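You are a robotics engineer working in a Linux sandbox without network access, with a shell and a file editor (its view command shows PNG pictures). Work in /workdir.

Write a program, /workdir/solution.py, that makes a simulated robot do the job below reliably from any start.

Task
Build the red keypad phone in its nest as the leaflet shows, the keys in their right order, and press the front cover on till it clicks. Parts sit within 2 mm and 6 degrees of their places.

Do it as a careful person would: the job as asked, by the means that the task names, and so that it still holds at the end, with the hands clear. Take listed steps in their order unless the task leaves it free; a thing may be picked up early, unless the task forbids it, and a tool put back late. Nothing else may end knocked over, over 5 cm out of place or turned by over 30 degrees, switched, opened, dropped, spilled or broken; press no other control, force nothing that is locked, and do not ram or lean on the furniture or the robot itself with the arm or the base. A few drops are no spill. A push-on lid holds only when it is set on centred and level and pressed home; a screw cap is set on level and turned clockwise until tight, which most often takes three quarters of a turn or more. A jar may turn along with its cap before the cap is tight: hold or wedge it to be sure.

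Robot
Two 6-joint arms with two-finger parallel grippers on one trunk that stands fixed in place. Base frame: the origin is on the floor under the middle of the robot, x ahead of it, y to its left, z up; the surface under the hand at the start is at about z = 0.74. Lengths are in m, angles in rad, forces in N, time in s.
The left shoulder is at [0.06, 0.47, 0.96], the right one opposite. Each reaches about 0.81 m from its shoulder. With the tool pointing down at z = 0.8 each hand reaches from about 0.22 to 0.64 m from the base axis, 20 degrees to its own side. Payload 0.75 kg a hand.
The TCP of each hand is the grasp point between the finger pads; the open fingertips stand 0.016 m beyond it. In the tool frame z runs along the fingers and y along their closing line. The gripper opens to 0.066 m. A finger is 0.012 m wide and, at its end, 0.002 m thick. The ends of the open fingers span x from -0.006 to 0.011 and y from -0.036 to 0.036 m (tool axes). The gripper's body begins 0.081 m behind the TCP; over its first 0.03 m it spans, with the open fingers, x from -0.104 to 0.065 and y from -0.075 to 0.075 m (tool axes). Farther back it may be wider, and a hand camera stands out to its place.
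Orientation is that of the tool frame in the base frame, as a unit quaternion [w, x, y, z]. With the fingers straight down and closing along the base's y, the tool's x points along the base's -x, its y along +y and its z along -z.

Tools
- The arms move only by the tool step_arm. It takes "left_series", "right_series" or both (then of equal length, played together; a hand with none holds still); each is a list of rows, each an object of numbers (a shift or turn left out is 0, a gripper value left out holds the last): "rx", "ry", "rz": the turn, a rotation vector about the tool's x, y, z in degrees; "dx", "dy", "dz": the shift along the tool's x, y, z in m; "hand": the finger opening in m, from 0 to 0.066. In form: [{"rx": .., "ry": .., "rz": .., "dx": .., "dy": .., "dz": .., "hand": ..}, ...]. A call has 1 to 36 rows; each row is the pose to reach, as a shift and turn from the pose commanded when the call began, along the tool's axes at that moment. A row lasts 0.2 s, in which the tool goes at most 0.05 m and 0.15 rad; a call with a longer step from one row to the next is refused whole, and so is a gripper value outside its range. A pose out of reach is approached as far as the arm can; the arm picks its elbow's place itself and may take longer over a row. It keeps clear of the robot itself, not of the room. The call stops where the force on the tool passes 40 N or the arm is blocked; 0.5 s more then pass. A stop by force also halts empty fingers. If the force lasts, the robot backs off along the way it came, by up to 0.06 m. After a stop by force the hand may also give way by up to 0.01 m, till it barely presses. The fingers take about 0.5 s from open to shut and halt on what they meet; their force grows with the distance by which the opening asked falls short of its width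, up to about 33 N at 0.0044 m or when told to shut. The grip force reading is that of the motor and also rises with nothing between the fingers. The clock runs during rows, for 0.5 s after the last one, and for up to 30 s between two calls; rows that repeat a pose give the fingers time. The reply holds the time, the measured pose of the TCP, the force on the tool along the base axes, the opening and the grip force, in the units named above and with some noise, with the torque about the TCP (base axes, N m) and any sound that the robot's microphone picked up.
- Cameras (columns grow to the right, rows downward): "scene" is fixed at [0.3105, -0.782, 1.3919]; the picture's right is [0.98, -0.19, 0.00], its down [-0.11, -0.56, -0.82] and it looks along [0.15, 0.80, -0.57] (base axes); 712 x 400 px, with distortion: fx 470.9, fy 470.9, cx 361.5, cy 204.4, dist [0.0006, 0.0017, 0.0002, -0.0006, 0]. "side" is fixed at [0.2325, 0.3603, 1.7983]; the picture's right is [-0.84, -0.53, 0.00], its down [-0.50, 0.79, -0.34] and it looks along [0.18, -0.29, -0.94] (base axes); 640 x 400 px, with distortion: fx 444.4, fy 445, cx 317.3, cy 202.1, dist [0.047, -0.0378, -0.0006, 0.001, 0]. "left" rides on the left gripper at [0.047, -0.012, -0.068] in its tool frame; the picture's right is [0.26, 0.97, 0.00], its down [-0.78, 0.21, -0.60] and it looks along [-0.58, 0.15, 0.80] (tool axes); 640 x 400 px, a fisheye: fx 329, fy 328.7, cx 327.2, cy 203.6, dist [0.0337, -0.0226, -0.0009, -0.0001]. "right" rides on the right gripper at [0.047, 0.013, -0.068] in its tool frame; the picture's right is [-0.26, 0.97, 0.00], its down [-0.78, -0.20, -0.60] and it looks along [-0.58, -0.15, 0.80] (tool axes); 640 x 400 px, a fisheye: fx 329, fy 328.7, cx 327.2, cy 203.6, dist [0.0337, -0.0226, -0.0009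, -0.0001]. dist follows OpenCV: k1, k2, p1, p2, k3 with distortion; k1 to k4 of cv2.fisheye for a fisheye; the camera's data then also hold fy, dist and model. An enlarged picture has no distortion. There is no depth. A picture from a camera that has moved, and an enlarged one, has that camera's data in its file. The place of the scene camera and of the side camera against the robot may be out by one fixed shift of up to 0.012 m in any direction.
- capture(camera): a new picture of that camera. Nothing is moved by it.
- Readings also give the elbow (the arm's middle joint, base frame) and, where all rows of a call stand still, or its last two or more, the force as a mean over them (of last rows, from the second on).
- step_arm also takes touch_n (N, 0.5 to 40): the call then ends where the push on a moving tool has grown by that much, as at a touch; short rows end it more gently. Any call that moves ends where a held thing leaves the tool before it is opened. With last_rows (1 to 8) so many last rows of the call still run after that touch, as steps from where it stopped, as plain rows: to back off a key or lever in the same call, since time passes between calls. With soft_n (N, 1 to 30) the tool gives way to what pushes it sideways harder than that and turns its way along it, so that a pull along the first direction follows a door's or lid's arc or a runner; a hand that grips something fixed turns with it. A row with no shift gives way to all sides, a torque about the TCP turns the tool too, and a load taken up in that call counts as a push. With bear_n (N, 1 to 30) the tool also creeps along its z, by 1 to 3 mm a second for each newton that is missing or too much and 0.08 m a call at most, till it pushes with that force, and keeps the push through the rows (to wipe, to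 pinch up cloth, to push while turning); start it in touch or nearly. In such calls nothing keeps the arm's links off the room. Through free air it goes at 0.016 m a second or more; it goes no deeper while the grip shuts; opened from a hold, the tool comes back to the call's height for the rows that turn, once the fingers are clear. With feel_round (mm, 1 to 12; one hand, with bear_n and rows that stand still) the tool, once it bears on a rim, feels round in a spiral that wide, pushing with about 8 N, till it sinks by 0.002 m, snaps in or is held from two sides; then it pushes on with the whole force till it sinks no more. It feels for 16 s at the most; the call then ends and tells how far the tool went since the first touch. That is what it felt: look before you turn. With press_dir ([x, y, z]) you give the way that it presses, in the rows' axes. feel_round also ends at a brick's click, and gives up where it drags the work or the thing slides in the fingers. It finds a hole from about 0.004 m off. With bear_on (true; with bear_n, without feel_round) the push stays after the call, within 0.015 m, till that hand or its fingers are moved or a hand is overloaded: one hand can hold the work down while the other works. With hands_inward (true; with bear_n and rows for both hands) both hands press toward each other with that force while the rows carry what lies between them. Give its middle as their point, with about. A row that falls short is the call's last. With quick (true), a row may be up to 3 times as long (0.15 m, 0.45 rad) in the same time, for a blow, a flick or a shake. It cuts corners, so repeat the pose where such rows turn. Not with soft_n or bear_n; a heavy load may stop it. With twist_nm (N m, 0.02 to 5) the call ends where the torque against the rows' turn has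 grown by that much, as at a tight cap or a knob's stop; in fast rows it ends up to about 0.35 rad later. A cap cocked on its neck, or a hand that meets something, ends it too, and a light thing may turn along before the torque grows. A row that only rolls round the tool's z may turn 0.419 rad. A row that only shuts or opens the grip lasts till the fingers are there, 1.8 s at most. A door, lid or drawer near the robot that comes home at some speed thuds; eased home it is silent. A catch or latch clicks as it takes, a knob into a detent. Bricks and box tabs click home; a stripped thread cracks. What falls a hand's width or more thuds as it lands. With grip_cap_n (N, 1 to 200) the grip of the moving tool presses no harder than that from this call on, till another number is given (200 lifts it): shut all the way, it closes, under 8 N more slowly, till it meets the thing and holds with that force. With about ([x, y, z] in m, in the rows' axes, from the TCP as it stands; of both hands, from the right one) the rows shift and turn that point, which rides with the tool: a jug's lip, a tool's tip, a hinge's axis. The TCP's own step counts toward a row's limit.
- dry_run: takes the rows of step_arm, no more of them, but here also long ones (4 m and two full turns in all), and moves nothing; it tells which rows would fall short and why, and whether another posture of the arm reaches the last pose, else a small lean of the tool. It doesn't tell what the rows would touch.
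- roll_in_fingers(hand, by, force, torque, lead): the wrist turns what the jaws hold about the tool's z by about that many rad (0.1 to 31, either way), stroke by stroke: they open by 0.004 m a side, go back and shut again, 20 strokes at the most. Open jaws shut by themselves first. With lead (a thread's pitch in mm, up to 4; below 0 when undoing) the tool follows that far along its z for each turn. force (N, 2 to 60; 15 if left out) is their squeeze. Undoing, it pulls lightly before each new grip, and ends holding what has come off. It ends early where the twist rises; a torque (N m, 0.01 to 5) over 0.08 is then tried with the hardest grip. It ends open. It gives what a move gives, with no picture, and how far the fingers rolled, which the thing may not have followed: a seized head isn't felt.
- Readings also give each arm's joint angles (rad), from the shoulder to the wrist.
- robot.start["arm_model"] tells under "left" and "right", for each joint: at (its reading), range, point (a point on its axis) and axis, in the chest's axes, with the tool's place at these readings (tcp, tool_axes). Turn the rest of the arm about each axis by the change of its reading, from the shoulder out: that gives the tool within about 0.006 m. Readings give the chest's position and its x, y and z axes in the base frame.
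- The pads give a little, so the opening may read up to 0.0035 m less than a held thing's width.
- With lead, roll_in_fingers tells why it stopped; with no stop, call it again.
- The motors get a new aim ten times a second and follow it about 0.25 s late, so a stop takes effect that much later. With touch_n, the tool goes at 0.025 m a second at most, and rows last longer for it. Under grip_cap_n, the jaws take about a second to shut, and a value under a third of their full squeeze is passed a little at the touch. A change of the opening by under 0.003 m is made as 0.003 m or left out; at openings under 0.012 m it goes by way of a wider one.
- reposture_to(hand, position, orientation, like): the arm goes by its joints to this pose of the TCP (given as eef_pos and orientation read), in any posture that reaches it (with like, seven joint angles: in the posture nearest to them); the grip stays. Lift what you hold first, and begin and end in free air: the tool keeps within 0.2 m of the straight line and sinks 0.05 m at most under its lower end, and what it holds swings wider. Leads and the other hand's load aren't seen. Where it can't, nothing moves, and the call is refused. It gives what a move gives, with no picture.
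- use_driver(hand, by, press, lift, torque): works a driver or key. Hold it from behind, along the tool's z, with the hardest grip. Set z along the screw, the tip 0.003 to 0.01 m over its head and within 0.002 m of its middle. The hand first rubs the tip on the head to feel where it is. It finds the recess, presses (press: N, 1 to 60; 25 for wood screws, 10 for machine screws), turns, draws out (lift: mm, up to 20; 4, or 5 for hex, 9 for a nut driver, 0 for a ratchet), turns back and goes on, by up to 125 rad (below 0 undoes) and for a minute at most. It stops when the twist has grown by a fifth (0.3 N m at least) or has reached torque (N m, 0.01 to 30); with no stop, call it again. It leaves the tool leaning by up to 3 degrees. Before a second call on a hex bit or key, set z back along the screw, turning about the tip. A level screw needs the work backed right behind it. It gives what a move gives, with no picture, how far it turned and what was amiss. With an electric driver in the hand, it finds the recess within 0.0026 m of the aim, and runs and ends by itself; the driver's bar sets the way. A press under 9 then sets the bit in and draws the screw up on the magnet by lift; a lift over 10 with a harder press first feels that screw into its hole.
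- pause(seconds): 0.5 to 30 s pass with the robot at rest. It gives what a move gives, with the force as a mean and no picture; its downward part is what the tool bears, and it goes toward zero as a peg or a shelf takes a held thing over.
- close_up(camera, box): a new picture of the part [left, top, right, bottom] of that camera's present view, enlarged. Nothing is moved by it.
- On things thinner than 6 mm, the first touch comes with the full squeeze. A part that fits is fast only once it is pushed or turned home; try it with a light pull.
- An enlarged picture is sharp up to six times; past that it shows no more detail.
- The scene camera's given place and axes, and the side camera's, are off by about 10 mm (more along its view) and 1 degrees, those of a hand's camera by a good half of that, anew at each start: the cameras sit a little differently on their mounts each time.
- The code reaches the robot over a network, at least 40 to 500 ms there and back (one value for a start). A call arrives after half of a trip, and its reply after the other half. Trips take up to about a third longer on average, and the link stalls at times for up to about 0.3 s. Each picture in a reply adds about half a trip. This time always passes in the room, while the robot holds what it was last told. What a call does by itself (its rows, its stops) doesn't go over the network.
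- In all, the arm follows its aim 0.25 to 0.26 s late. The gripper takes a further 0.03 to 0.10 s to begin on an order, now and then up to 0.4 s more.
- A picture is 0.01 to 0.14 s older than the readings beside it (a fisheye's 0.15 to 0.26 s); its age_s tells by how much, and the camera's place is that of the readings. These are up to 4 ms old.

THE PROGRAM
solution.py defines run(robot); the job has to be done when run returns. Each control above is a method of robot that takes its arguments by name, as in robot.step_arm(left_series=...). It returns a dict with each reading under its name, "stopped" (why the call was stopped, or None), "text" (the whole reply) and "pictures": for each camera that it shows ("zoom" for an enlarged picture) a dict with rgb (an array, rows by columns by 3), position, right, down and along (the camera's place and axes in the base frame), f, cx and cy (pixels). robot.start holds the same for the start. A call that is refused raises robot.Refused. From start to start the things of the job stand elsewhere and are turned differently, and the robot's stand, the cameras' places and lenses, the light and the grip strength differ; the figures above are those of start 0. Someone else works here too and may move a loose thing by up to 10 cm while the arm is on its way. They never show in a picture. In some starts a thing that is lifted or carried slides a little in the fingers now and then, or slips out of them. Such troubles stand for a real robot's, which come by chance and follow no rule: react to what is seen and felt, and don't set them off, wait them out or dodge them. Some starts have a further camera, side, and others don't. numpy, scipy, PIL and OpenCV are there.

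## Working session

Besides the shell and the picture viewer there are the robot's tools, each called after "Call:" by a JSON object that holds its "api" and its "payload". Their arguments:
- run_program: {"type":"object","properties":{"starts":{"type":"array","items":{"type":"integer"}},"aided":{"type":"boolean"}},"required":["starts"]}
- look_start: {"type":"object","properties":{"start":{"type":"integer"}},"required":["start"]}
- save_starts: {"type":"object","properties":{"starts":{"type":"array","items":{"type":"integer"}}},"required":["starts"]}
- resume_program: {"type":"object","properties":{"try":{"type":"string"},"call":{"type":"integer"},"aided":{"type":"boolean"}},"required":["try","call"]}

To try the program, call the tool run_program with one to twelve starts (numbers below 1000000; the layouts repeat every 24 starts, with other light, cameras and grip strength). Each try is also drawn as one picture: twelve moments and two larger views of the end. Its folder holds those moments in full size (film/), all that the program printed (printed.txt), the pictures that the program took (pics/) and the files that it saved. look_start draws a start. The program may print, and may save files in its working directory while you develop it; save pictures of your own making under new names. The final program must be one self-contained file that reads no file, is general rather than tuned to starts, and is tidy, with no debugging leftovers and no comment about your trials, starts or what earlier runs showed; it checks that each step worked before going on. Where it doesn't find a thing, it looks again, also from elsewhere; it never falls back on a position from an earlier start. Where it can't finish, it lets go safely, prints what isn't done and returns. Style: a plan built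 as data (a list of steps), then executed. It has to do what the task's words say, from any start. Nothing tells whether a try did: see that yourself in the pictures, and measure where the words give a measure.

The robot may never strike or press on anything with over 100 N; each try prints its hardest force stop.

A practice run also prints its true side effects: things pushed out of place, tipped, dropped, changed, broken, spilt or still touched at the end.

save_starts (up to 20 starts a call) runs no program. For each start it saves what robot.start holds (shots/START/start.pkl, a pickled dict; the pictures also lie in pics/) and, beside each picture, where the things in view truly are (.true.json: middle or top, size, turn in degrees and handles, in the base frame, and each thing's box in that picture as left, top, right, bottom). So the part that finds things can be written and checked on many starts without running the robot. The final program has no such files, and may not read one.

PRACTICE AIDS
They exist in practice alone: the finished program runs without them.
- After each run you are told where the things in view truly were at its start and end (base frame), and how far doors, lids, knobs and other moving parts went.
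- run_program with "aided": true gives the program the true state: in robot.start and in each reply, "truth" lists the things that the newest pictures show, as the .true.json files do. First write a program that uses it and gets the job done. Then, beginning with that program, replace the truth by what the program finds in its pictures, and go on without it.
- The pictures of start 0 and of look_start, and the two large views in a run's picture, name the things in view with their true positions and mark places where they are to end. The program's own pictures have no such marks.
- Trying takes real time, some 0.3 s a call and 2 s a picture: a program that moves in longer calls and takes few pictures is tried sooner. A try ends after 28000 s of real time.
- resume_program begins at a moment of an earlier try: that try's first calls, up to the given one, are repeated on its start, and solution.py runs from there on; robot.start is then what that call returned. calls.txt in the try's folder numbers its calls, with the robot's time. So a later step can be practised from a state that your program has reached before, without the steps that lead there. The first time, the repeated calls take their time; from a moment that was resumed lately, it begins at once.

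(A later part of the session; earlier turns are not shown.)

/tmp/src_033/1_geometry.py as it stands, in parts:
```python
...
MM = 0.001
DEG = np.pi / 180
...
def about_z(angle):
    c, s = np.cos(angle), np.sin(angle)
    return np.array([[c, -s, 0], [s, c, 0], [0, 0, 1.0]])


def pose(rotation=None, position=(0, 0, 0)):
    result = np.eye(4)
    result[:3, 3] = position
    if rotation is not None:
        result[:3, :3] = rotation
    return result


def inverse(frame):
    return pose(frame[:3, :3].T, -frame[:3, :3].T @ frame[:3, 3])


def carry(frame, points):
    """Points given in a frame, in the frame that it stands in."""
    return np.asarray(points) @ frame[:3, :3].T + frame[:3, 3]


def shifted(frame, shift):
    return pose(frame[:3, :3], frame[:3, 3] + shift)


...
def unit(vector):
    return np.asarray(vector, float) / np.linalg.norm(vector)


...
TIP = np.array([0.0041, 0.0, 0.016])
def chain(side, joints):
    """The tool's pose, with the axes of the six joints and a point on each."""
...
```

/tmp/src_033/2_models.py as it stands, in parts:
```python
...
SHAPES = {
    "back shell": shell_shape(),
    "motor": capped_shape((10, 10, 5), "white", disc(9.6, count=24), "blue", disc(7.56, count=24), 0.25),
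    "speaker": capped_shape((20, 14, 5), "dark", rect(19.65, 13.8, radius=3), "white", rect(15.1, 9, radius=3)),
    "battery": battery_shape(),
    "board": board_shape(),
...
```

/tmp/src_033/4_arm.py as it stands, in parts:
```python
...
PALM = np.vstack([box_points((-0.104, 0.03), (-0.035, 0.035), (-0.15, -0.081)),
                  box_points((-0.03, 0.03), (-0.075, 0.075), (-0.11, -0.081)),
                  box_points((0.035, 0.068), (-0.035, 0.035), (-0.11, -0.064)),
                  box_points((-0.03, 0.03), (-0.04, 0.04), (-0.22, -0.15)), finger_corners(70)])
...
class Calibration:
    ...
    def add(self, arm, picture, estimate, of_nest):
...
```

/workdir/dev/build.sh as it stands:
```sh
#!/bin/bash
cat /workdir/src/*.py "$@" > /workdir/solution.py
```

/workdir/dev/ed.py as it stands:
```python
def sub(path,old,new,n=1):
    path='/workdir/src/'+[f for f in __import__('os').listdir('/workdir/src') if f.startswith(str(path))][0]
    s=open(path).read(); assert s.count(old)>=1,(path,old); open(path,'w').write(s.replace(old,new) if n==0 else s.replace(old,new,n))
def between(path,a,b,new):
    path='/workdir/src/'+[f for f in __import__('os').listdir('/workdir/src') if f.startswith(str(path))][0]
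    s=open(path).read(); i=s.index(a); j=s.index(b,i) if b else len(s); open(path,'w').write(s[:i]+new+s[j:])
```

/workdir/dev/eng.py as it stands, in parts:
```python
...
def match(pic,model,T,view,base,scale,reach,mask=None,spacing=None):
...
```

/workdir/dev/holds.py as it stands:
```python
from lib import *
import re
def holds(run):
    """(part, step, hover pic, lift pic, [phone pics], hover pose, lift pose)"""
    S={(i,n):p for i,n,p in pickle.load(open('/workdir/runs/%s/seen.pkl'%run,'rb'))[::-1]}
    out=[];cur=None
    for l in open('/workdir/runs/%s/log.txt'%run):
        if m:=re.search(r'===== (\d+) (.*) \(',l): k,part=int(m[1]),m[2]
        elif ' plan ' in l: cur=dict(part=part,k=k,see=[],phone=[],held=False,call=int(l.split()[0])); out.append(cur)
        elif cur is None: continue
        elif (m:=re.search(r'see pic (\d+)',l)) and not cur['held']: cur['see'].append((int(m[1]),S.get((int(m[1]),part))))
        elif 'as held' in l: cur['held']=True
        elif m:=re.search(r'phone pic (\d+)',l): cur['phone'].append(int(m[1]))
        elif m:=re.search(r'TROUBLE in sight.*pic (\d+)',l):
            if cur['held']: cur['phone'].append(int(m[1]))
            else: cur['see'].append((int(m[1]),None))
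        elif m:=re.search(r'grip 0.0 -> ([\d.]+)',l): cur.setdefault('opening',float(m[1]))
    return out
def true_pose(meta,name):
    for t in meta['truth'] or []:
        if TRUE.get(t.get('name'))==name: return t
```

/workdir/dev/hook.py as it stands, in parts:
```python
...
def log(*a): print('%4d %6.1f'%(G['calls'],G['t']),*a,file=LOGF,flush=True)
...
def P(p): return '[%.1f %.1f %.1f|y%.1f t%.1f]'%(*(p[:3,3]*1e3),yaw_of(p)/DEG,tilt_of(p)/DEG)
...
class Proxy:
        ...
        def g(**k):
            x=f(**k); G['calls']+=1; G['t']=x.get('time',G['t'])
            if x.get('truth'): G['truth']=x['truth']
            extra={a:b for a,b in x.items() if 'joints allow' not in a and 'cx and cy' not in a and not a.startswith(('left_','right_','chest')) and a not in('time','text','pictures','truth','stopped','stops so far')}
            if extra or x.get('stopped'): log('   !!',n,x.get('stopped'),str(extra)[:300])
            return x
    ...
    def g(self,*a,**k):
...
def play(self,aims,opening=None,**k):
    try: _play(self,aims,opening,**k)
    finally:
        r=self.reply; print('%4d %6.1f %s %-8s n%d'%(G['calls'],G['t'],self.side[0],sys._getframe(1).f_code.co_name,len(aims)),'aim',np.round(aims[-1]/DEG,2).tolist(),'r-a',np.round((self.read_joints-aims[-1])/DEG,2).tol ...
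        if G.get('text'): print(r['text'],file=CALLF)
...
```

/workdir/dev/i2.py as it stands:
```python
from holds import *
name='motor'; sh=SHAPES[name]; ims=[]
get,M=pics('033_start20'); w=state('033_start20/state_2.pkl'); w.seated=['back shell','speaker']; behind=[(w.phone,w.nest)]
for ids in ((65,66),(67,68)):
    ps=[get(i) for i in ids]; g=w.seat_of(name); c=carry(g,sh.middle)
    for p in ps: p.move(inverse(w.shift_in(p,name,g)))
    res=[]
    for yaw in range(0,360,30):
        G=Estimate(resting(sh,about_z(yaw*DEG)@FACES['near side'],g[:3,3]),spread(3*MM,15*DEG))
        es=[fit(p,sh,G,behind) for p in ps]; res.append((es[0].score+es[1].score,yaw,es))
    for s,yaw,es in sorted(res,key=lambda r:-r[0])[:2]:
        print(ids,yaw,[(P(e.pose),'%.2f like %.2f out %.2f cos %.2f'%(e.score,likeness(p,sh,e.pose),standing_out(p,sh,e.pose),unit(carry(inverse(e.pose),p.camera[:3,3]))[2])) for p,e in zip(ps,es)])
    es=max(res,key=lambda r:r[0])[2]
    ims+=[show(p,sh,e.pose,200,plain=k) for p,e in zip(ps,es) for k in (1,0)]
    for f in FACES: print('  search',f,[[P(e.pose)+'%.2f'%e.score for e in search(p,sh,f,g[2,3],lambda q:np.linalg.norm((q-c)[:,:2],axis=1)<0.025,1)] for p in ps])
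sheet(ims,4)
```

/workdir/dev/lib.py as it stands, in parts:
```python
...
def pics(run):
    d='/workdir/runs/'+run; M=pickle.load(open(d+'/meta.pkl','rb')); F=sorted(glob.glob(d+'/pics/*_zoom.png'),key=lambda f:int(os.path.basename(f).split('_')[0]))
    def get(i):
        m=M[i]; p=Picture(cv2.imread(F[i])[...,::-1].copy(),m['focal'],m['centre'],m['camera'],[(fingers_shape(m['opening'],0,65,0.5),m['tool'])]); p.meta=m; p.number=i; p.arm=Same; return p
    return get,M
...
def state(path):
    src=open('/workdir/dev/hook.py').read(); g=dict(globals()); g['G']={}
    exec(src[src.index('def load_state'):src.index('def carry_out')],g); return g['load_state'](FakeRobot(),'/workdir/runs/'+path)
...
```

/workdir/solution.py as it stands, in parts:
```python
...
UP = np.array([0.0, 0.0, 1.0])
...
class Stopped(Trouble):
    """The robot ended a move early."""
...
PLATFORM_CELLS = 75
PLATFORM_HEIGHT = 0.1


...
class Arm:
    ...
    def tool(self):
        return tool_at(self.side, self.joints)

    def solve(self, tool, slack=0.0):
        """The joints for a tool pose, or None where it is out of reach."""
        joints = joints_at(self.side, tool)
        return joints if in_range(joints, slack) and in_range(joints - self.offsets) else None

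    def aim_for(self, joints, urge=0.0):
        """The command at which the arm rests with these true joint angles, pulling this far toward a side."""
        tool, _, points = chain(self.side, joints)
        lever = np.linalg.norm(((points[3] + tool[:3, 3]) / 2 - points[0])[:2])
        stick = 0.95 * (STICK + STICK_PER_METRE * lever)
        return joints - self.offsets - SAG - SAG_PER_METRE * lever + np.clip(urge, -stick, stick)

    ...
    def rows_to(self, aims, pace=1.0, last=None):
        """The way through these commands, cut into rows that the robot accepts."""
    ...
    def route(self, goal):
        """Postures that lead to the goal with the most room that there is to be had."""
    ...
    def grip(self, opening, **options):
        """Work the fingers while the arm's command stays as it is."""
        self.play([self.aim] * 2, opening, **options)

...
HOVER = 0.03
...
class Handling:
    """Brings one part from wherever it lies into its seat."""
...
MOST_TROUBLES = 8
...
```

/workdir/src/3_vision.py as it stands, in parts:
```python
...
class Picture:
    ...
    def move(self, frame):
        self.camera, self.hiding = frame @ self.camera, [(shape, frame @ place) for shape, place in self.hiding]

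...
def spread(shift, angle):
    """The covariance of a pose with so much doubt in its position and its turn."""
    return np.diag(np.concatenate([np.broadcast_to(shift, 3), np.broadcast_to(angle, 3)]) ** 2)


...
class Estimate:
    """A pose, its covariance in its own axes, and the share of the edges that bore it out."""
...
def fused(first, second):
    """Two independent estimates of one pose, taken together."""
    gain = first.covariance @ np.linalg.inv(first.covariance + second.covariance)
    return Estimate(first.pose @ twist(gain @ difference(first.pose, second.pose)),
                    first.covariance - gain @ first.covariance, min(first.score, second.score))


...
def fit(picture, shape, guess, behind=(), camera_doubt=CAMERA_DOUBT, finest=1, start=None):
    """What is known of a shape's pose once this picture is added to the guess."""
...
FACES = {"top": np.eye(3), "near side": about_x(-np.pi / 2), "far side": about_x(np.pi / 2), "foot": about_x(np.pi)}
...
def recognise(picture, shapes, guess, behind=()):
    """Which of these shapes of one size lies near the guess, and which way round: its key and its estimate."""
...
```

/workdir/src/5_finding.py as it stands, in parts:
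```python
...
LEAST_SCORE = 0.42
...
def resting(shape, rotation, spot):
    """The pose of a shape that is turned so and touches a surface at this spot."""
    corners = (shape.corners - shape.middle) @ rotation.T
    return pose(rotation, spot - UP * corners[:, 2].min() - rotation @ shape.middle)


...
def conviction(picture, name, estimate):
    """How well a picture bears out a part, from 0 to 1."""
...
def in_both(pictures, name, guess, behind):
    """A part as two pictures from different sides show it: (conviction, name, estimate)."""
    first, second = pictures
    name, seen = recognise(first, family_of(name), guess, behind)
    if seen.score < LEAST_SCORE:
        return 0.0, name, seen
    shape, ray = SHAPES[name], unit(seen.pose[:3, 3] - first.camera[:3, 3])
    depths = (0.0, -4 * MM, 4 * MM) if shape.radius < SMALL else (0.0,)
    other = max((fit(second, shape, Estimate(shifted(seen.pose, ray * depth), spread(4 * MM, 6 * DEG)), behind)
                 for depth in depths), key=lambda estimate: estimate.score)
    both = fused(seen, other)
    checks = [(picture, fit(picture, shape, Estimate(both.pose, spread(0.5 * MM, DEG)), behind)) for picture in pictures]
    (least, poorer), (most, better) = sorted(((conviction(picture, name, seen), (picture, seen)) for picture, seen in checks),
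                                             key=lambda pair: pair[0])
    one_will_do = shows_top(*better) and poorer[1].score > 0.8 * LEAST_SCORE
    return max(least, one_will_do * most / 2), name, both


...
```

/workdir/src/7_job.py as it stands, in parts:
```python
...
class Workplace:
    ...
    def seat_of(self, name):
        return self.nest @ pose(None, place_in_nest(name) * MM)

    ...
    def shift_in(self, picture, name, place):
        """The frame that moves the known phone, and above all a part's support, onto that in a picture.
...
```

```bash
cd /workdir/dev; export OMP_NUM_THREADS=1 OPENBLAS_NUM_THREADS=1; cat > i4.py <<'E'
from holds import *
name='motor'; sh=SHAPES[name]
get,M=pics('033_start20'); w=state('033_start20/state_2.pkl'); w.seated=['back shell','speaker']; behind=[(w.phone,w.nest)]
ps=[get(i) for i in (67,68)]; g=w.seat_of(name); c=carry(g,sh.middle)
for p in ps: p.move(inverse(w.shift_in(p,name,g)))
print(true_pose(M[68],name), sh.size, P(g))
ims=[]
for face in ('near side',):
  for yaw in (0,30,60,180,210,240):
    G=Estimate(resting(sh,about_z(yaw*DEG)@FACES[face],g[:3,3]),spread(3*MM,15*DEG))
    for order in (ps,ps[::-1]):
        first,second=order
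        _,seen=recognise(first,{name:sh},G,behind)
        ray=unit(seen.pose[:3,3]-first.camera[:3,3])
        other=max((fit(second,sh,Estimate(shifted(seen.pose,ray*d),spread(4*MM,6*DEG)),behind) for d in (0,-.004,.004)),key=lambda e:e.score)
        both=fused(seen,other)
        ch=[fit(p,sh,Estimate(both.pose,spread(.5*MM,DEG)),behind) for p in order]
        print(yaw,first.number,'seen',P(seen.pose),seen.pose[:3,2],'%.2f'%seen.score,'other',P(other.pose),other.pose[:3,2],'%.2f'%other.score,'both',P(both.pose),['%.2f c%.2f'%(e.score,conviction(p,name,e)) for p,e in zip(order,ch)])
E
python i4.py
```

```text
{'name': 'vibration motor', 'centre': [0.567, 0.013, 0.756], 'size': [0.01, 0.01, 0.005], 'yaw': 180.0, 'tilt': 92, 'foot_top_z': [0.75, 0.763]} [0.01 0.01 0.01] [574.6 6.6 754.2|y-90.5 t0.3]
0 67 seen [573.6 3.3 759.0|y5.2 t91.2] [-0.09  1.   -0.02] 0.58 other [574.9 4.1 756.9|y4.9 t91.7] [-0.09  1.   -0.03] 0.29 both [573.6 3.5 759.2|y5.1 t91.3] ['0.57 c0.49', '0.26 c0.00']
0 68 seen [575.3 5.0 759.0|y5.7 t83.2] [-0.1   0.99  0.12] 0.39 other [574.5 3.9 758.9|y8.5 t87.2] [-0.15  0.99  0.05] 0.39 both [574.8 4.7 760.4|y8.1 t85.2] ['0.34 c0.00', '0.34 c0.00']
30 67 seen [573.6 3.4 759.0|y5.0 t91.3] [-0.09  1.   -0.02] 0.61 other [574.9 4.1 756.8|y4.8 t91.9] [-0.08  1.   -0.03] 0.30 both [573.6 3.5 759.2|y4.9 t91.4] ['0.59 c0.51', '0.27 c0.00']
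30 68 seen [575.5 4.9 758.8|y9.0 t78.8] [-0.15  0.97  0.19] 0.70 other [574.5 4.8 759.0|y9.0 t79.8] [-0.15  0.97  0.18] 0.33 both [574.8 4.9 759.4|y9.7 t79.6] ['0.64 c0.40', '0.32 c0.00']
60 67 seen [571.4 7.6 759.4|y-116.1 t94.8] [ 0.89 -0.44 -0.08] 0.22 other [571.2 7.0 759.0|y-116.0 t94.7] [ 0.9  -0.44 -0.08] 0.17 both [571.4 7.2 758.8|y-116.1 t94.8] ['0.19 c0.00', '0.16 c0.00']
60 68 seen [571.6 6.8 758.5|y-111.6 t84.9] [ 0.93 -0.36  0.09] 0.23 other [570.8 7.2 758.4|y-111.9 t84.7] [ 0.92 -0.37  0.09] 0.24 both [571.0 7.1 758.9|y-112.4 t85.2] ['0.18 c0.00', '0.20 c0.00']
180 67 seen [573.6 3.3 759.0|y5.2 t91.2] [-0.09  1.   -0.02] 0.58 other [574.9 4.1 756.9|y4.9 t91.7] [-0.09  1.   -0.03] 0.29 both [573.6 3.5 759.2|y5.1 t91.3] ['0.57 c0.49', '0.26 c0.00']
180 68 seen [575.3 5.0 759.0|y5.7 t83.2] [-0.1   0.99  0.12] 0.39 other [574.5 3.9 758.9|y8.5 t87.2] [-0.15  0.99  0.05] 0.39 both [574.8 4.7 760.4|y8.1 t85.2] ['0.34 c0.00', '0.34 c0.00']
210 67 seen [573.6 3.4 759.0|y5.0 t91.3] [-0.09  1.   -0.02] 0.61 other [574.9 4.1 756.8|y4.8 t91.9] [-0.08  1.   -0.03] 0.30 both [573.6 3.5 759.2|y4.9 t91.4] ['0.59 c0.51', '0.27 c0.00']
210 68 seen [575.5 4.9 758.8|y9.0 t78.8] [-0.15  0.97  0.19] 0.70 other [574.5 4.8 759.0|y9.0 t79.8] [-0.15  0.97  0.18] 0.33 both [574.8 4.9 759.4|y9.7 t79.6] ['0.64 c0.40', '0.32 c0.00']
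240 67 seen [571.4 7.6 759.4|y-116.1 t94.8] [ 0.89 -0.44 -0.08] 0.22 other [571.2 7.0 759.0|y-116.0 t94.7] [ 0.9  -0.44 -0.08] 0.17 both [571.4 7.2 758.8|y-116.1 t94.8] ['0.19 c0.00', '0.16 c0.00']
240 68 seen [571.6 6.8 758.5|y-111.6 t84.9] [ 0.93 -0.36  0.09] 0.23 other [570.8 7.2 758.4|y-111.9 t84.7] [ 0.92 -0.37  0.09] 0.24 both [571.0 7.1 758.9|y-112.4 t85.2] ['0.18 c0.00', '0.20 c0.00']
```

```bash
cd /workdir/dev; export OMP_NUM_THREADS=1 OPENBLAS_NUM_THREADS=1; python i2.py; grep -n -A12 '"motor"' ../src/2_models.py | head -40
```

```text
(65, 66) 30 [('[574.8 3.7 759.5|y11.7 t91.6]', '0.48 like 0.79 out 0.64 cos 0.43'), ('[575.5 4.6 758.9|y10.7 t84.1]', '0.62 like 0.38 out 0.67 cos 0.10')]
(65, 66) 180 [('[574.0 8.8 759.2|y-174.2 t86.6]', '0.40 like 0.85 out 0.47 cos -0.40'), ('[574.9 9.4 759.2|y-177.0 t92.1]', '0.66 like 0.31 out 0.68 cos 0.05')]
  search top [['[574.7 5.6 751.2|y-65.4 t22.5]0.49'], []]
  search near side [['[582.2 -13.9 760.5|y178.3 t85.2]0.83'], ['[572.1 -20.2 761.5|y-59.9 t90.9]0.67']]
  search far side [['[578.4 -19.0 760.7|y-178.2 t95.1]0.83'], ['[577.1 -16.1 759.3|y-58.3 t90.0]0.67']]
  search foot [['[573.9 -17.5 761.0|y176.3 t176.0]0.80'], ['[571.6 -20.6 762.6|y-129.2 t177.1]0.70']]
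(67, 68) 30 [('[574.5 3.6 759.3|y9.1 t90.8]', '0.53 like 0.83 out 0.67 cos 0.40'), ('[575.5 4.8 759.0|y10.9 t80.9]', '0.66 like 0.23 out 0.64 cos 0.07')]
(67, 68) 180 [('[573.9 8.8 759.1|y-174.5 t87.7]', '0.43 like 0.86 out 0.51 cos -0.36'), ('[574.9 9.7 759.3|y-176.6 t93.6]', '0.57 like 0.34 out 0.59 cos 0.11')]
  search top [['[574.6 5.7 751.0|y-65.6 t23.3]0.48'], []]
  search near side [['[570.0 -14.8 760.4|y-177.8 t86.4]0.83'], ['[572.3 -15.4 759.8|y20.3 t90.1]0.67']]
  search far side [['[574.9 -21.1 759.0|y-179.0 t93.7]0.83'], ['[571.4 -11.3 757.3|y28.6 t89.9]0.67']]
  search foot [['[575.3 -16.5 763.0|y-178.4 t176.3]0.80'], ['[566.0 -19.0 764.6|y130.7 t179.6]0.67']]
270:    "motor": capped_shape((10, 10, 5), "white", disc(9.6, count=24), "blue", disc(7.56, count=24), 0.25),
271-    "speaker": capped_shape((20, 14, 5), "dark", rect(19.65, 13.8, radius=3), "white", rect(15.1, 9, radius=3)),
272-    "battery": battery_shape(),
273-    "board": board_shape(),
274-    "earpiece": capped_shape((14, 6, 3.5), "dark", rect(13.6, 5.7, radius=1), "yellow", rect(12.7, 4.9, radius=0.6)),
275-    "display": display_shape(),
276-    "key frame": frame_shape(),
277-    "call row": row_shape(("call", "OK", "end")),
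278-    "row 123": row_shape("123"),
279-    "row 456": row_shape("456"),
280-    "row 789": row_shape("789"),
281-    "row *0#": row_shape("*0#"),
282-    "front cover": cover_shape()}
```

View /workdir/dev/v.png

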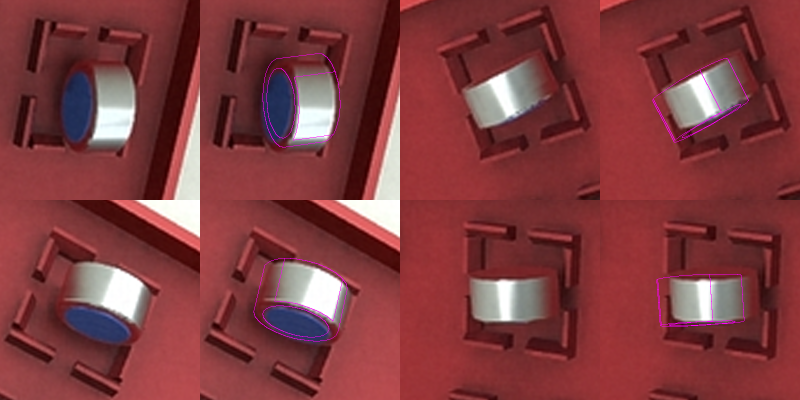

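```bash
cd /workdir/dev; export OMP_NUM_THREADS=1 OPENBLAS_NUM_THREADS=1; python - <<'E'
from ed import *
sub('5_','poorer[1].score > 0.8 * LEAST_SCORE','poorer[1].score > 0.6 * LEAST_SCORE')
E
time python i3.py; cat p4.py
```

```text
033_start20 (67, 68) 0.26 motor [573.6 3.5 759.2|y4.2 t91.4] z axis [-0.09  1.   -0.03] ([0.567, 0.013, 0.756], 92) 7s
['[573.3 3.3 748.4|y-174.6 t91.4]'] 9.571426630020142
  motor      t91 l>seat c13 w10 o20 l40 tip[1 1 5] 2s
033_start19 (153, 154) 0.25 row *0# [551.3 -156.8 751.0|y-87.2 t27.5] z axis [0.01 0.46 0.89] ([0.546, -0.161, 0.752], 27) 27s
028_start7 (99, 100) 0.64 display [588.1 -89.2 742.7|y-97.2 t179.5] z axis [ 0.    0.01 -1.  ] ([0.584, -0.094, 0.742], 180) 1s
['[588.6 -88.9 742.7|y-97.3 t177.7]', '[547.8 -82.4 743.6|y0.6 t176.8]'] 2.753692865371704
  display    t178 r>far side t78 c45 w42 o52 l-40 tip[0 7 0] 2s
from lib import *
def mv(m):
    h=m.grasp.hold
    return '%s%s%s c%.0f w%.0f o%.0f l%.0f tip%s'%(m.arm.side[0],'L' if m.grasp.ledge else '' if m.grasp.square is None else '~','>seat' if m.to_seat else '>'+face_up(m.target)+' t%.0f'%(tilt_of(m.target)/DEG),m.cost,m.grasp.width*1e3,m.opening*1e3,np.degrees(np.arcsin(h[2,0])),np.round(carry(h,TIP)*1e3).astype(int))
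def plan(w,name,src):
    t=time.time()
    try: r=mv(Planner(w,SEATS[name]).best_move(src,[]))
    except Trouble as e: r='FAIL %s'%e
    print('  %-10s t%2.0f'%(name,tilt_of(src)/DEG),r,'%.0fs'%(time.time()-t))
for a in sys.argv[1:]:
    run,names=(a.split(':')+[''])[:2]; print(run)
    if run.startswith('023'):
        w=state(run+'/state_99.pkl')
        for st in PLAN:
            if not isinstance(st,Seat): continue
            if not names or st.part in names.split(','): plan(w,st.part,w.loose[st.part][0].pose)
            w.note_seated(st.part)
        if not names:
            a,t,e=pressing_pose(w,PLAN[-1],carry(w.seat_of('front cover'),[0,0.0095,0.008])); print('  press',a.side,P(t),e*1e3,a.solve(t)/DEG)
    else:
        S=pickle.load(open('../runs/%s/seen.pkl'%run,'rb'))
        for name in names.split(','):
            w=state(run+'/state_%d.pkl'%PLAN.index(SEATS[name])); plan(w,name,[q for j,n,q in S if n==name][0])
real	0m52.804s
user	0m50.588s
sys	0m0.372s
```

```bash
cd /workdir; grep -l "robot's body" runs/*/log.txt; grep -h -B6 -A3 "robot's body" runs/033_start18/log.txt | cut -c1-260 | head -40
```

```text
runs/026_start0/log.txt
runs/033_start18/log.txt
 517  870.1   settle n 1 miss [ 0.5  0.7 -0.3 -0.1  0.3  0. ]
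 519  872.1   settle n 1 miss [ 0.5  0.2  0.2  0.   0.1 -0. ]
 520  873.8   grip 0.0 -> 33.0 F 12.6
 523  876.7   see pic 125 [634.3 -87.9 780.4|y-107.1 t0.6] 0.88 d (-0.47 -0.15 0.32|0.4 0.5 -0.2) T[634 -95 779|y-107 t0]
 523  876.7  as held r>top c13.2 w34 o66 lean33 tip[13.4  0.5 -1.7] tool tilt 21 [349.6 20.0 745.5|y180.0 t13.6] room 1.7
 523  876.7  > put_on_table
 527  894.9    !! step_arm None {'right hand out of reach, approached as far as the arm can': "row 4 (row 4: the arm would meet the robot's body; short by 0.006 m and 0.0 rad)"}
 527  894.9   TROUBLE in land Stopped the right arm stopped: out of reach pic 125
 527  894.9  > recover
 528  896.0   grip 0.0 -> 33.0 F 12.8
```

```bash
cd /workdir; sed -n 1,180p src/1_geometry.py
```

```text
"""Build the red keypad phone in its nest.

The hand cameras are calibrated against the fingers and the nest, the parts are found by
fitting their shapes to pictures, and each is carried to its seat and checked there.
Poses are 4 x 4 matrices in the base frame; lengths are in m unless they are marked mm.
"""
import contextlib
import copy
import functools
import itertools
from dataclasses import dataclass, replace

import cv2
import numpy as np
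from scipy.optimize import least_squares
from scipy.spatial.transform import Rotation

cv2.setNumThreads(1)

MM = 0.001
DEG = np.pi / 180
UP = np.array([0.0, 0.0, 1.0])


class Trouble(Exception):
    """Something did not go as it should."""


class Stopped(Trouble):
    """The robot ended a move early."""


class Lost(Trouble):
    """A part is not where it was expected."""


# ---------------------------------------------------------------- poses

def turn(vector):
    """The rotation matrix of a rotation vector."""
    return cv2.Rodrigues(np.array(vector, float))[0]


def turn_vector(matrix):
    return cv2.Rodrigues(np.ascontiguousarray(matrix))[0].ravel()


def about_x(angle):
    c, s = np.cos(angle), np.sin(angle)
    return np.array([[1.0, 0, 0], [0, c, -s], [0, s, c]])


def about_y(angle):
    c, s = np.cos(angle), np.sin(angle)
    return np.array([[c, 0, s], [0, 1.0, 0], [-s, 0, c]])


def about_z(angle):
    c, s = np.cos(angle), np.sin(angle)
    return np.array([[c, -s, 0], [s, c, 0], [0, 0, 1.0]])


def pose(rotation=None, position=(0, 0, 0)):
    result = np.eye(4)
    result[:3, 3] = position
    if rotation is not None:
        result[:3, :3] = rotation
    return result


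def inverse(frame):
    return pose(frame[:3, :3].T, -frame[:3, :3].T @ frame[:3, 3])


def carry(frame, points):
    """Points given in a frame, in the frame that it stands in."""
    return np.asarray(points) @ frame[:3, :3].T + frame[:3, 3]


def shifted(frame, shift):
    return pose(frame[:3, :3], frame[:3, 3] + shift)


def turned_about(point, rotation):
    return pose(rotation, point - rotation @ point)


def twist(numbers):
    """The pose of six numbers: a shift and a rotation vector."""
    return pose(turn(numbers[3:]), numbers[:3])


def difference(first, second):
    """The six numbers that lead from one pose to another, in the axes of the first."""
    step = inverse(first) @ second
    return np.concatenate([step[:3, 3], turn_vector(step[:3, :3])])


def tilt_of(frame):
    return np.arccos(np.clip(frame[2, 2], -1, 1))


def yaw_of(frame):
    return np.arctan2(frame[1, 0], frame[0, 0])


def unit(vector):
    return np.asarray(vector, float) / np.linalg.norm(vector)


def from_quaternion(quaternion):
    w, axis = quaternion[0], np.array(quaternion[1:], float)
    size = np.linalg.norm(axis)
    return turn(axis / max(size, 1e-12) * 2 * np.arctan2(size, w))


def to_quaternion(matrix):
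    vector = turn_vector(matrix)
    angle = np.linalg.norm(vector)
    return [float(np.cos(angle / 2))] + (vector / max(angle, 1e-12) * np.sin(angle / 2)).tolist()


# ---------------------------------------------------------------- kinematics

SHOULDER = {"left": np.array([0.06, 0.47, 0.96]), "right": np.array([0.06, -0.47, 0.96])}
UPPER_ARM = np.array([0.06, 0.0, 0.3])
FOREARM = 0.3
HAND = 0.2
JOINT_MIN = np.array([-3.0, -1.8, 0.45, -2.6, 0.25, -2.95])
JOINT_MAX = np.array([3.0, 1.235, 3.0, 2.6, 2.0, 2.95])
FINGERS_DOWN = np.diag([-1.0, 1.0, -1.0])
TIP = np.array([0.0041, 0.0, 0.016])


def chain(side, joints):
    """The tool's pose, with the axes of the six joints and a point on each."""
    waist = about_z(joints[0])
    upper = waist @ about_y(joints[1])
    fore = upper @ about_y(joints[2])
    rolled = fore @ about_z(joints[3])
    hand = rolled @ about_y(joints[4]) @ about_z(joints[5])
    shoulder = SHOULDER[side]
    elbow = shoulder + upper @ UPPER_ARM
    wrist = elbow + fore[:, 2] * FOREARM
    axes = np.array([UP, upper[:, 1], fore[:, 1], fore[:, 2], rolled[:, 1], hand[:, 2]])
    points = np.array([shoulder, shoulder, elbow, wrist, wrist, wrist])
    return pose(hand, wrist + hand[:, 2] * HAND), axes, points


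def tool_at(side, joints):
    return chain(side, joints)[0]


def joints_at(side, tool):
    """The joints for a tool pose; the arm is stretched where the pose is too far."""
    wrist = tool[:3, 3] - HAND * tool[:3, 2] - SHOULDER[side]
    upper, crank = np.linalg.norm(UPPER_ARM), np.arctan2(UPPER_ARM[0], UPPER_ARM[2])
    bend = np.arccos(np.clip((wrist @ wrist - upper ** 2 - FOREARM ** 2) / (2 * upper * FOREARM), -1, 1))
    waist = np.arctan2(wrist[1], wrist[0])
    slope = np.arctan2(np.hypot(wrist[0], wrist[1]), wrist[2])
    lift = slope - np.arctan2(FOREARM * np.sin(bend), upper + FOREARM * np.cos(bend)) - crank
    rest = (about_z(waist) @ about_y(lift + bend + crank)).T @ tool[:3, :3]
    return np.array([waist, lift, bend + crank, np.arctan2(rest[1, 2], rest[0, 2]),
                     np.arccos(np.clip(rest[2, 2], -1, 1)), np.arctan2(rest[2, 1], -rest[2, 0])])


def in_range(joints, slack=0.0):
    return bool((joints > JOINT_MIN + slack).all() and (joints < JOINT_MAX - slack).all())


def jacobian(side, joints, point):
    """How a point on the tool moves, and the tool turns, with each joint."""
    _, axes, points = chain(side, joints)
    return np.hstack([np.cross(axes, point - points), axes]).T


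def tool_pose(position, yaw=0.0, lean=0.0):
    """Fingers down, turned about the vertical and leaning about their closing line."""
    return pose(about_z(yaw) @ FINGERS_DOWN @ about_y(lean), position)
```

```bash
cd /workdir; grep -h -B3 -A2 "robot's body" runs/026_start0/log.txt | cut -c1-260 | head -20; awk '$1>=524 && $1<=528' runs/033_start18/calls.log | cut -c1-200 | head; cd dev; cat > j1.py <<'E'
from lib import *
import re
# least x of hand/wrist over all commanded postures of run 033, with where it was
rows=[]
for f in glob.glob('../runs/033_start*/calls.log'):
    for l in open(f):
        m=re.match(r' *(\d+) +\S+ (\w) (\w+) +n\d+ aim (\[.*?\])',l)
        if not m: continue
        side={'l':'left','r':'right'}[m[2]]; q=np.array(eval(m[4]))*DEG
        t,_,p=chain(side,q); pts=np.vstack([carry(t,PALM),p[3]])
        k=pts[:,0].argmin(); rows.append((pts[k,0],*pts[k,1:],*p[3],f.split('/')[2],m[1],m[3]))
rows.sort()
seen=set()
for r in rows:
    if abs(r[1])<0.3 and (r[6],int(r[7])//10) not in seen:
        seen.add((r[6],int(r[7])//10)); print(np.array(r[:6]),r[6:])
    if len(seen)>14: break
E
python j1.py
```

```text
 491  838.3  inspect front cover True pic 132 [228.6 -154.7 739.8|y-179.4 t0.4] 0.46  cpu 2.2 T[224 -155 740|y-179 t0]
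 491  838.3  plan r>top c11.6 w56 o66 lean0 tip[0.  0.  5.8] tool tilt 0 [310.0 -10.0 741.8|y120.0 t0.0] cpu 1.0
 491  838.3  > pick
 492  846.6    !! step_arm None {'right hand out of reach, approached as far as the arm can': "row 22 (row 22: the arm would meet the robot's body; short by 0.001 m and 0.07 rad)"}
 492  846.6   TROUBLE in pick Stopped the right arm stopped: out of reach pic 132
 492  846.6  > recover
 526  893.4 r go       n69 aim [70.86, 52.1, 60.58, -30.69, 66.22, -100.96] r-a [-0.02, 0.24, 1.17, 0.11, 0.08, -0.04] tip [337.5, 18.2, 776.9] F [-4.4, -11.4, 2.4]
 527  894.9 r follow   n4 aim [71.18, 54.85, 59.63, -31.0, 64.56, -100.18] r-a [-0.09, -0.48, 1.61, -0.15, 0.28, 0.29] tip [336.9, 20.8, 760.3] F [-4.6, -12.9, 1.7]
 528  896.0 r grip     n2 aim [71.09, 52.76, 60.91, -31.16, 64.75, -99.89] r-a [-0.03, 1.72, 0.05, 0.19, 0.26, -0.07] tip [336.9, 21.3, 760.3] F [-4.3, -10.7, 2.6]
[0.12 0.02 0.97 0.18 0.01 1.08] ('033_start19', '3247', 'go')
[ 0.13 -0.05  0.99  0.19 -0.06  1.1 ] ('033_start19', '3344', 'go')
[ 0.13 -0.05  0.99  0.19 -0.06  1.1 ] ('033_start19', '2234', 'go')
[0.14 0.06 0.99 0.22 0.03 1.07] ('033_start21', '113', 'go')
[0.14 0.23 0.99 0.21 0.21 1.09] ('033_start20', '2159', 'go')
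[0.14 0.23 0.99 0.21 0.21 1.09] ('033_start20', '1887', 'go')
[0.14 0.23 0.99 0.21 0.21 1.09] ('033_start20', '829', 'go')
[0.14 0.23 0.99 0.21 0.21 1.09] ('033_start20', '311', 'go')
[ 0.14 -0.3   0.95  0.22 -0.24  1.03] ('033_start19', '1348', 'go')
[0.14 0.25 0.98 0.22 0.23 1.08] ('033_start23', '410', 'go')
[ 0.14 -0.3   0.95  0.22 -0.24  1.03] ('033_start19', '1609', 'go')
[ 0.14 -0.02  0.98  0.21 -0.    1.08] ('033_start19', '2971', 'go')
[ 0.15 -0.02  0.99  0.22 -0.03  1.09] ('033_start18', '362', 'go')
[ 0.15 -0.19  0.97  0.23 -0.2   1.08] ('033_start19', '1728', 'go')
[ 0.15 -0.19  0.97  0.23 -0.19  1.08] ('033_start19', '3103', 'go')
```

```bash
cd /workdir/dev; awk '$1>=491 && $1<=492' ../runs/026_start0/calls.log | cut -c1-200 | head -3; cat > j1.py <<'E'
from lib import *
import re
def show1(side,q,tag):
    t,_,p=chain(side,q); pts=carry(t,PALM); k=pts[:,0].argmin(); print(tag,'elbow',p[2],'wrist',p[3],'palm',pts[k],'tip',carry(t,TIP))
show1('right',np.array([71.18, 54.85, 59.63, -31.0, 64.56, -100.18])*DEG,'bad18')
rows=[]
for f in glob.glob('../runs/03*_start*/calls.log')+glob.glob('../runs/02[5-9]_start*/calls.log'):
    for l in open(f):
        m=re.match(r' *(\d+) +\S+ (\w) (\w+) +n\d+ aim (\[.*?\])',l)
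        if not m or m[3] not in('go','follow'): continue
        side={'l':'left','r':'right'}[m[2]]; q=np.array(eval(m[4]))*DEG
        t,_,p=chain(side,q); pts=np.vstack([carry(t,PALM)]); pts=pts[(abs(pts[:,1])<0.2)&(pts[:,2]<0.93)]
        if len(pts):
            k=pts[:,0].argmin(); rows.append((pts[k,0],*pts[k,1:],f.split('/')[2],m[1],m[3],side,tuple(q)))
rows.sort()
seen=set()
for r in rows:
    if (r[3],int(r[4])//10) not in seen:
        seen.add((r[3],int(r[4])//10)); show1(r[6],np.array(r[7]),str(np.array(r[:3]))+str(r[3:6]))
    if len(seen)>10: break
E
python j1.py
```

```text
 492  846.6 r go       n26 aim [61.79, 20.64, 119.42, -1.04, 41.51, 150.98] r-a [-2.14, -0.56, -1.39, 2.25, 3.54, -37.8] tip [232.1, -159.2, 784.0] F [0.3, 1.4, 3.9]
bad18 elbow [ 0.15 -0.21  1.08] wrist [0.24 0.05 0.96] palm [0.17 0.07 0.86] tip [0.34 0.04 0.77]
[ 0.12 -0.14  0.93]('026_start0', '855', 'go') elbow [ 0.09 -0.38  1.25] wrist [ 0.18 -0.17  1.06] palm [ 0.11 -0.14  0.96] tip [ 0.2  -0.15  0.84]
[ 0.12 -0.17  0.92]('026_start0', '861', 'go') elbow [ 0.09 -0.39  1.25] wrist [ 0.18 -0.19  1.05] palm [ 0.12 -0.17  0.95] tip [ 0.2  -0.19  0.83]
[ 0.13 -0.09  0.92]('026_start0', '781', 'go') elbow [ 0.11 -0.33  1.23] wrist [ 0.19 -0.11  1.05] palm [ 0.13 -0.09  0.95] tip [ 0.2  -0.14  0.84]
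[ 0.13 -0.09  0.92]('026_start0', '511', 'go') elbow [ 0.11 -0.33  1.23] wrist [ 0.19 -0.11  1.05] palm [ 0.13 -0.09  0.95] tip [ 0.2  -0.14  0.84]
[ 0.13 -0.09  0.92]('026_start0', '695', 'go') elbow [ 0.11 -0.33  1.23] wrist [ 0.19 -0.11  1.05] palm [ 0.13 -0.09  0.95] tip [ 0.2  -0.13  0.84]
[ 0.13 -0.09  0.93]('026_start0', '397', 'go') elbow [ 0.11 -0.33  1.22] wrist [ 0.19 -0.1   1.04] palm [ 0.13 -0.08  0.94] tip [ 0.2  -0.13  0.83]
[ 0.13 -0.09  0.92]('026_start0', '486', 'go') elbow [ 0.11 -0.33  1.23] wrist [ 0.19 -0.1   1.05] palm [ 0.13 -0.09  0.95] tip [ 0.2  -0.14  0.83]
[ 0.13 -0.09  0.93]('026_start0', '303', 'go') elbow [ 0.11 -0.33  1.22] wrist [ 0.19 -0.1   1.04] palm [ 0.13 -0.09  0.94] tip [ 0.2  -0.14  0.83]
[ 0.13 -0.09  0.92]('026_start0', '588', 'go') elbow [ 0.11 -0.34  1.23] wrist [ 0.19 -0.11  1.05] palm [ 0.13 -0.09  0.96] tip [ 0.2  -0.14  0.84]
[ 0.13 -0.09  0.92]('026_start0', '495', 'go') elbow [ 0.11 -0.33  1.22] wrist [ 0.19 -0.11  1.04] palm [ 0.13 -0.09  0.94] tip [ 0.2  -0.14  0.82]
[0.13 0.11 0.92]('025_start2', '807', 'go') elbow [0.11 0.34 1.23] wrist [0.19 0.14 1.02] palm [0.13 0.11 0.92] tip [0.23 0.05 0.82]
```

```bash
cd /workdir/dev; python - <<'E'
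from ed import *
sub('4_','PLATFORM_HEIGHT = 0.1\n','PLATFORM_HEIGHT = 0.13\n')
E
cat > x5.py <<'E'
MOVES_PER_PART=8; MOST_TROUBLES=0
# forced troubles: a drop after the lift, a drop on the way, a release beside the seat
LUCK=np.random.default_rng(int.from_bytes(os.urandom(4),'little')); FORCED={}
def chance(h,p):
    if FORCED.get(h.name,0)>=1 or LUCK.random()>p*(0.4 if SHAPES[h.name].radius>0.04 else 1): return False
    FORCED[h.name]=1; return True
def drop(h,why):
    a=h.arm; log('  FORCED',why,h.name,P(a.tool@h.held.pose)); a.grip(min(a.opening+0.008,0.066)); a.grip(0.0); raise Stopped('forced drop')
_over=Handling.carry_over
def carry_over(h,target):
    a=h.arm
    if chance(h,0.1): drop(h,'after lift')
    j=a.solve(shifted(target@inverse(h.held.pose),UP*HOVER))
    if j is not None and chance(h,0.2):
        way=a.route(j); rows=a.rows_to([a.aim_for(q) for q in way],0.6); n=int(LUCK.integers(1,len(rows)+1))
        a.play(rows[:n]); drop(h,'on the way %d/%d'%(n,len(rows)))
    _over(h,target)
Handling.carry_over=carry_over
_seat=Handling.put_in_seat
def put_in_seat(h,planner,target):
    if chance(h,0.14):
        b=LUCK.uniform(0,6.28); d=LUCK.uniform(1.5,4)*MM*np.array([np.cos(b),np.sin(b),0]); log('  FORCED beside',h.name,d*1e3); target=shifted(target,d)
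    _seat(h,planner,target)
Handling.put_in_seat=put_in_seat
E
./build.sh hook.py x5.py; python -c "import ast;ast.parse(open('../solution.py').read())"; rm -rf /tmp/src_034; cp -r ../src /tmp/src_034; df -h /workdir | tail -1
```

```text
/dev/vda        252G  7.5G   74G  10% /
```

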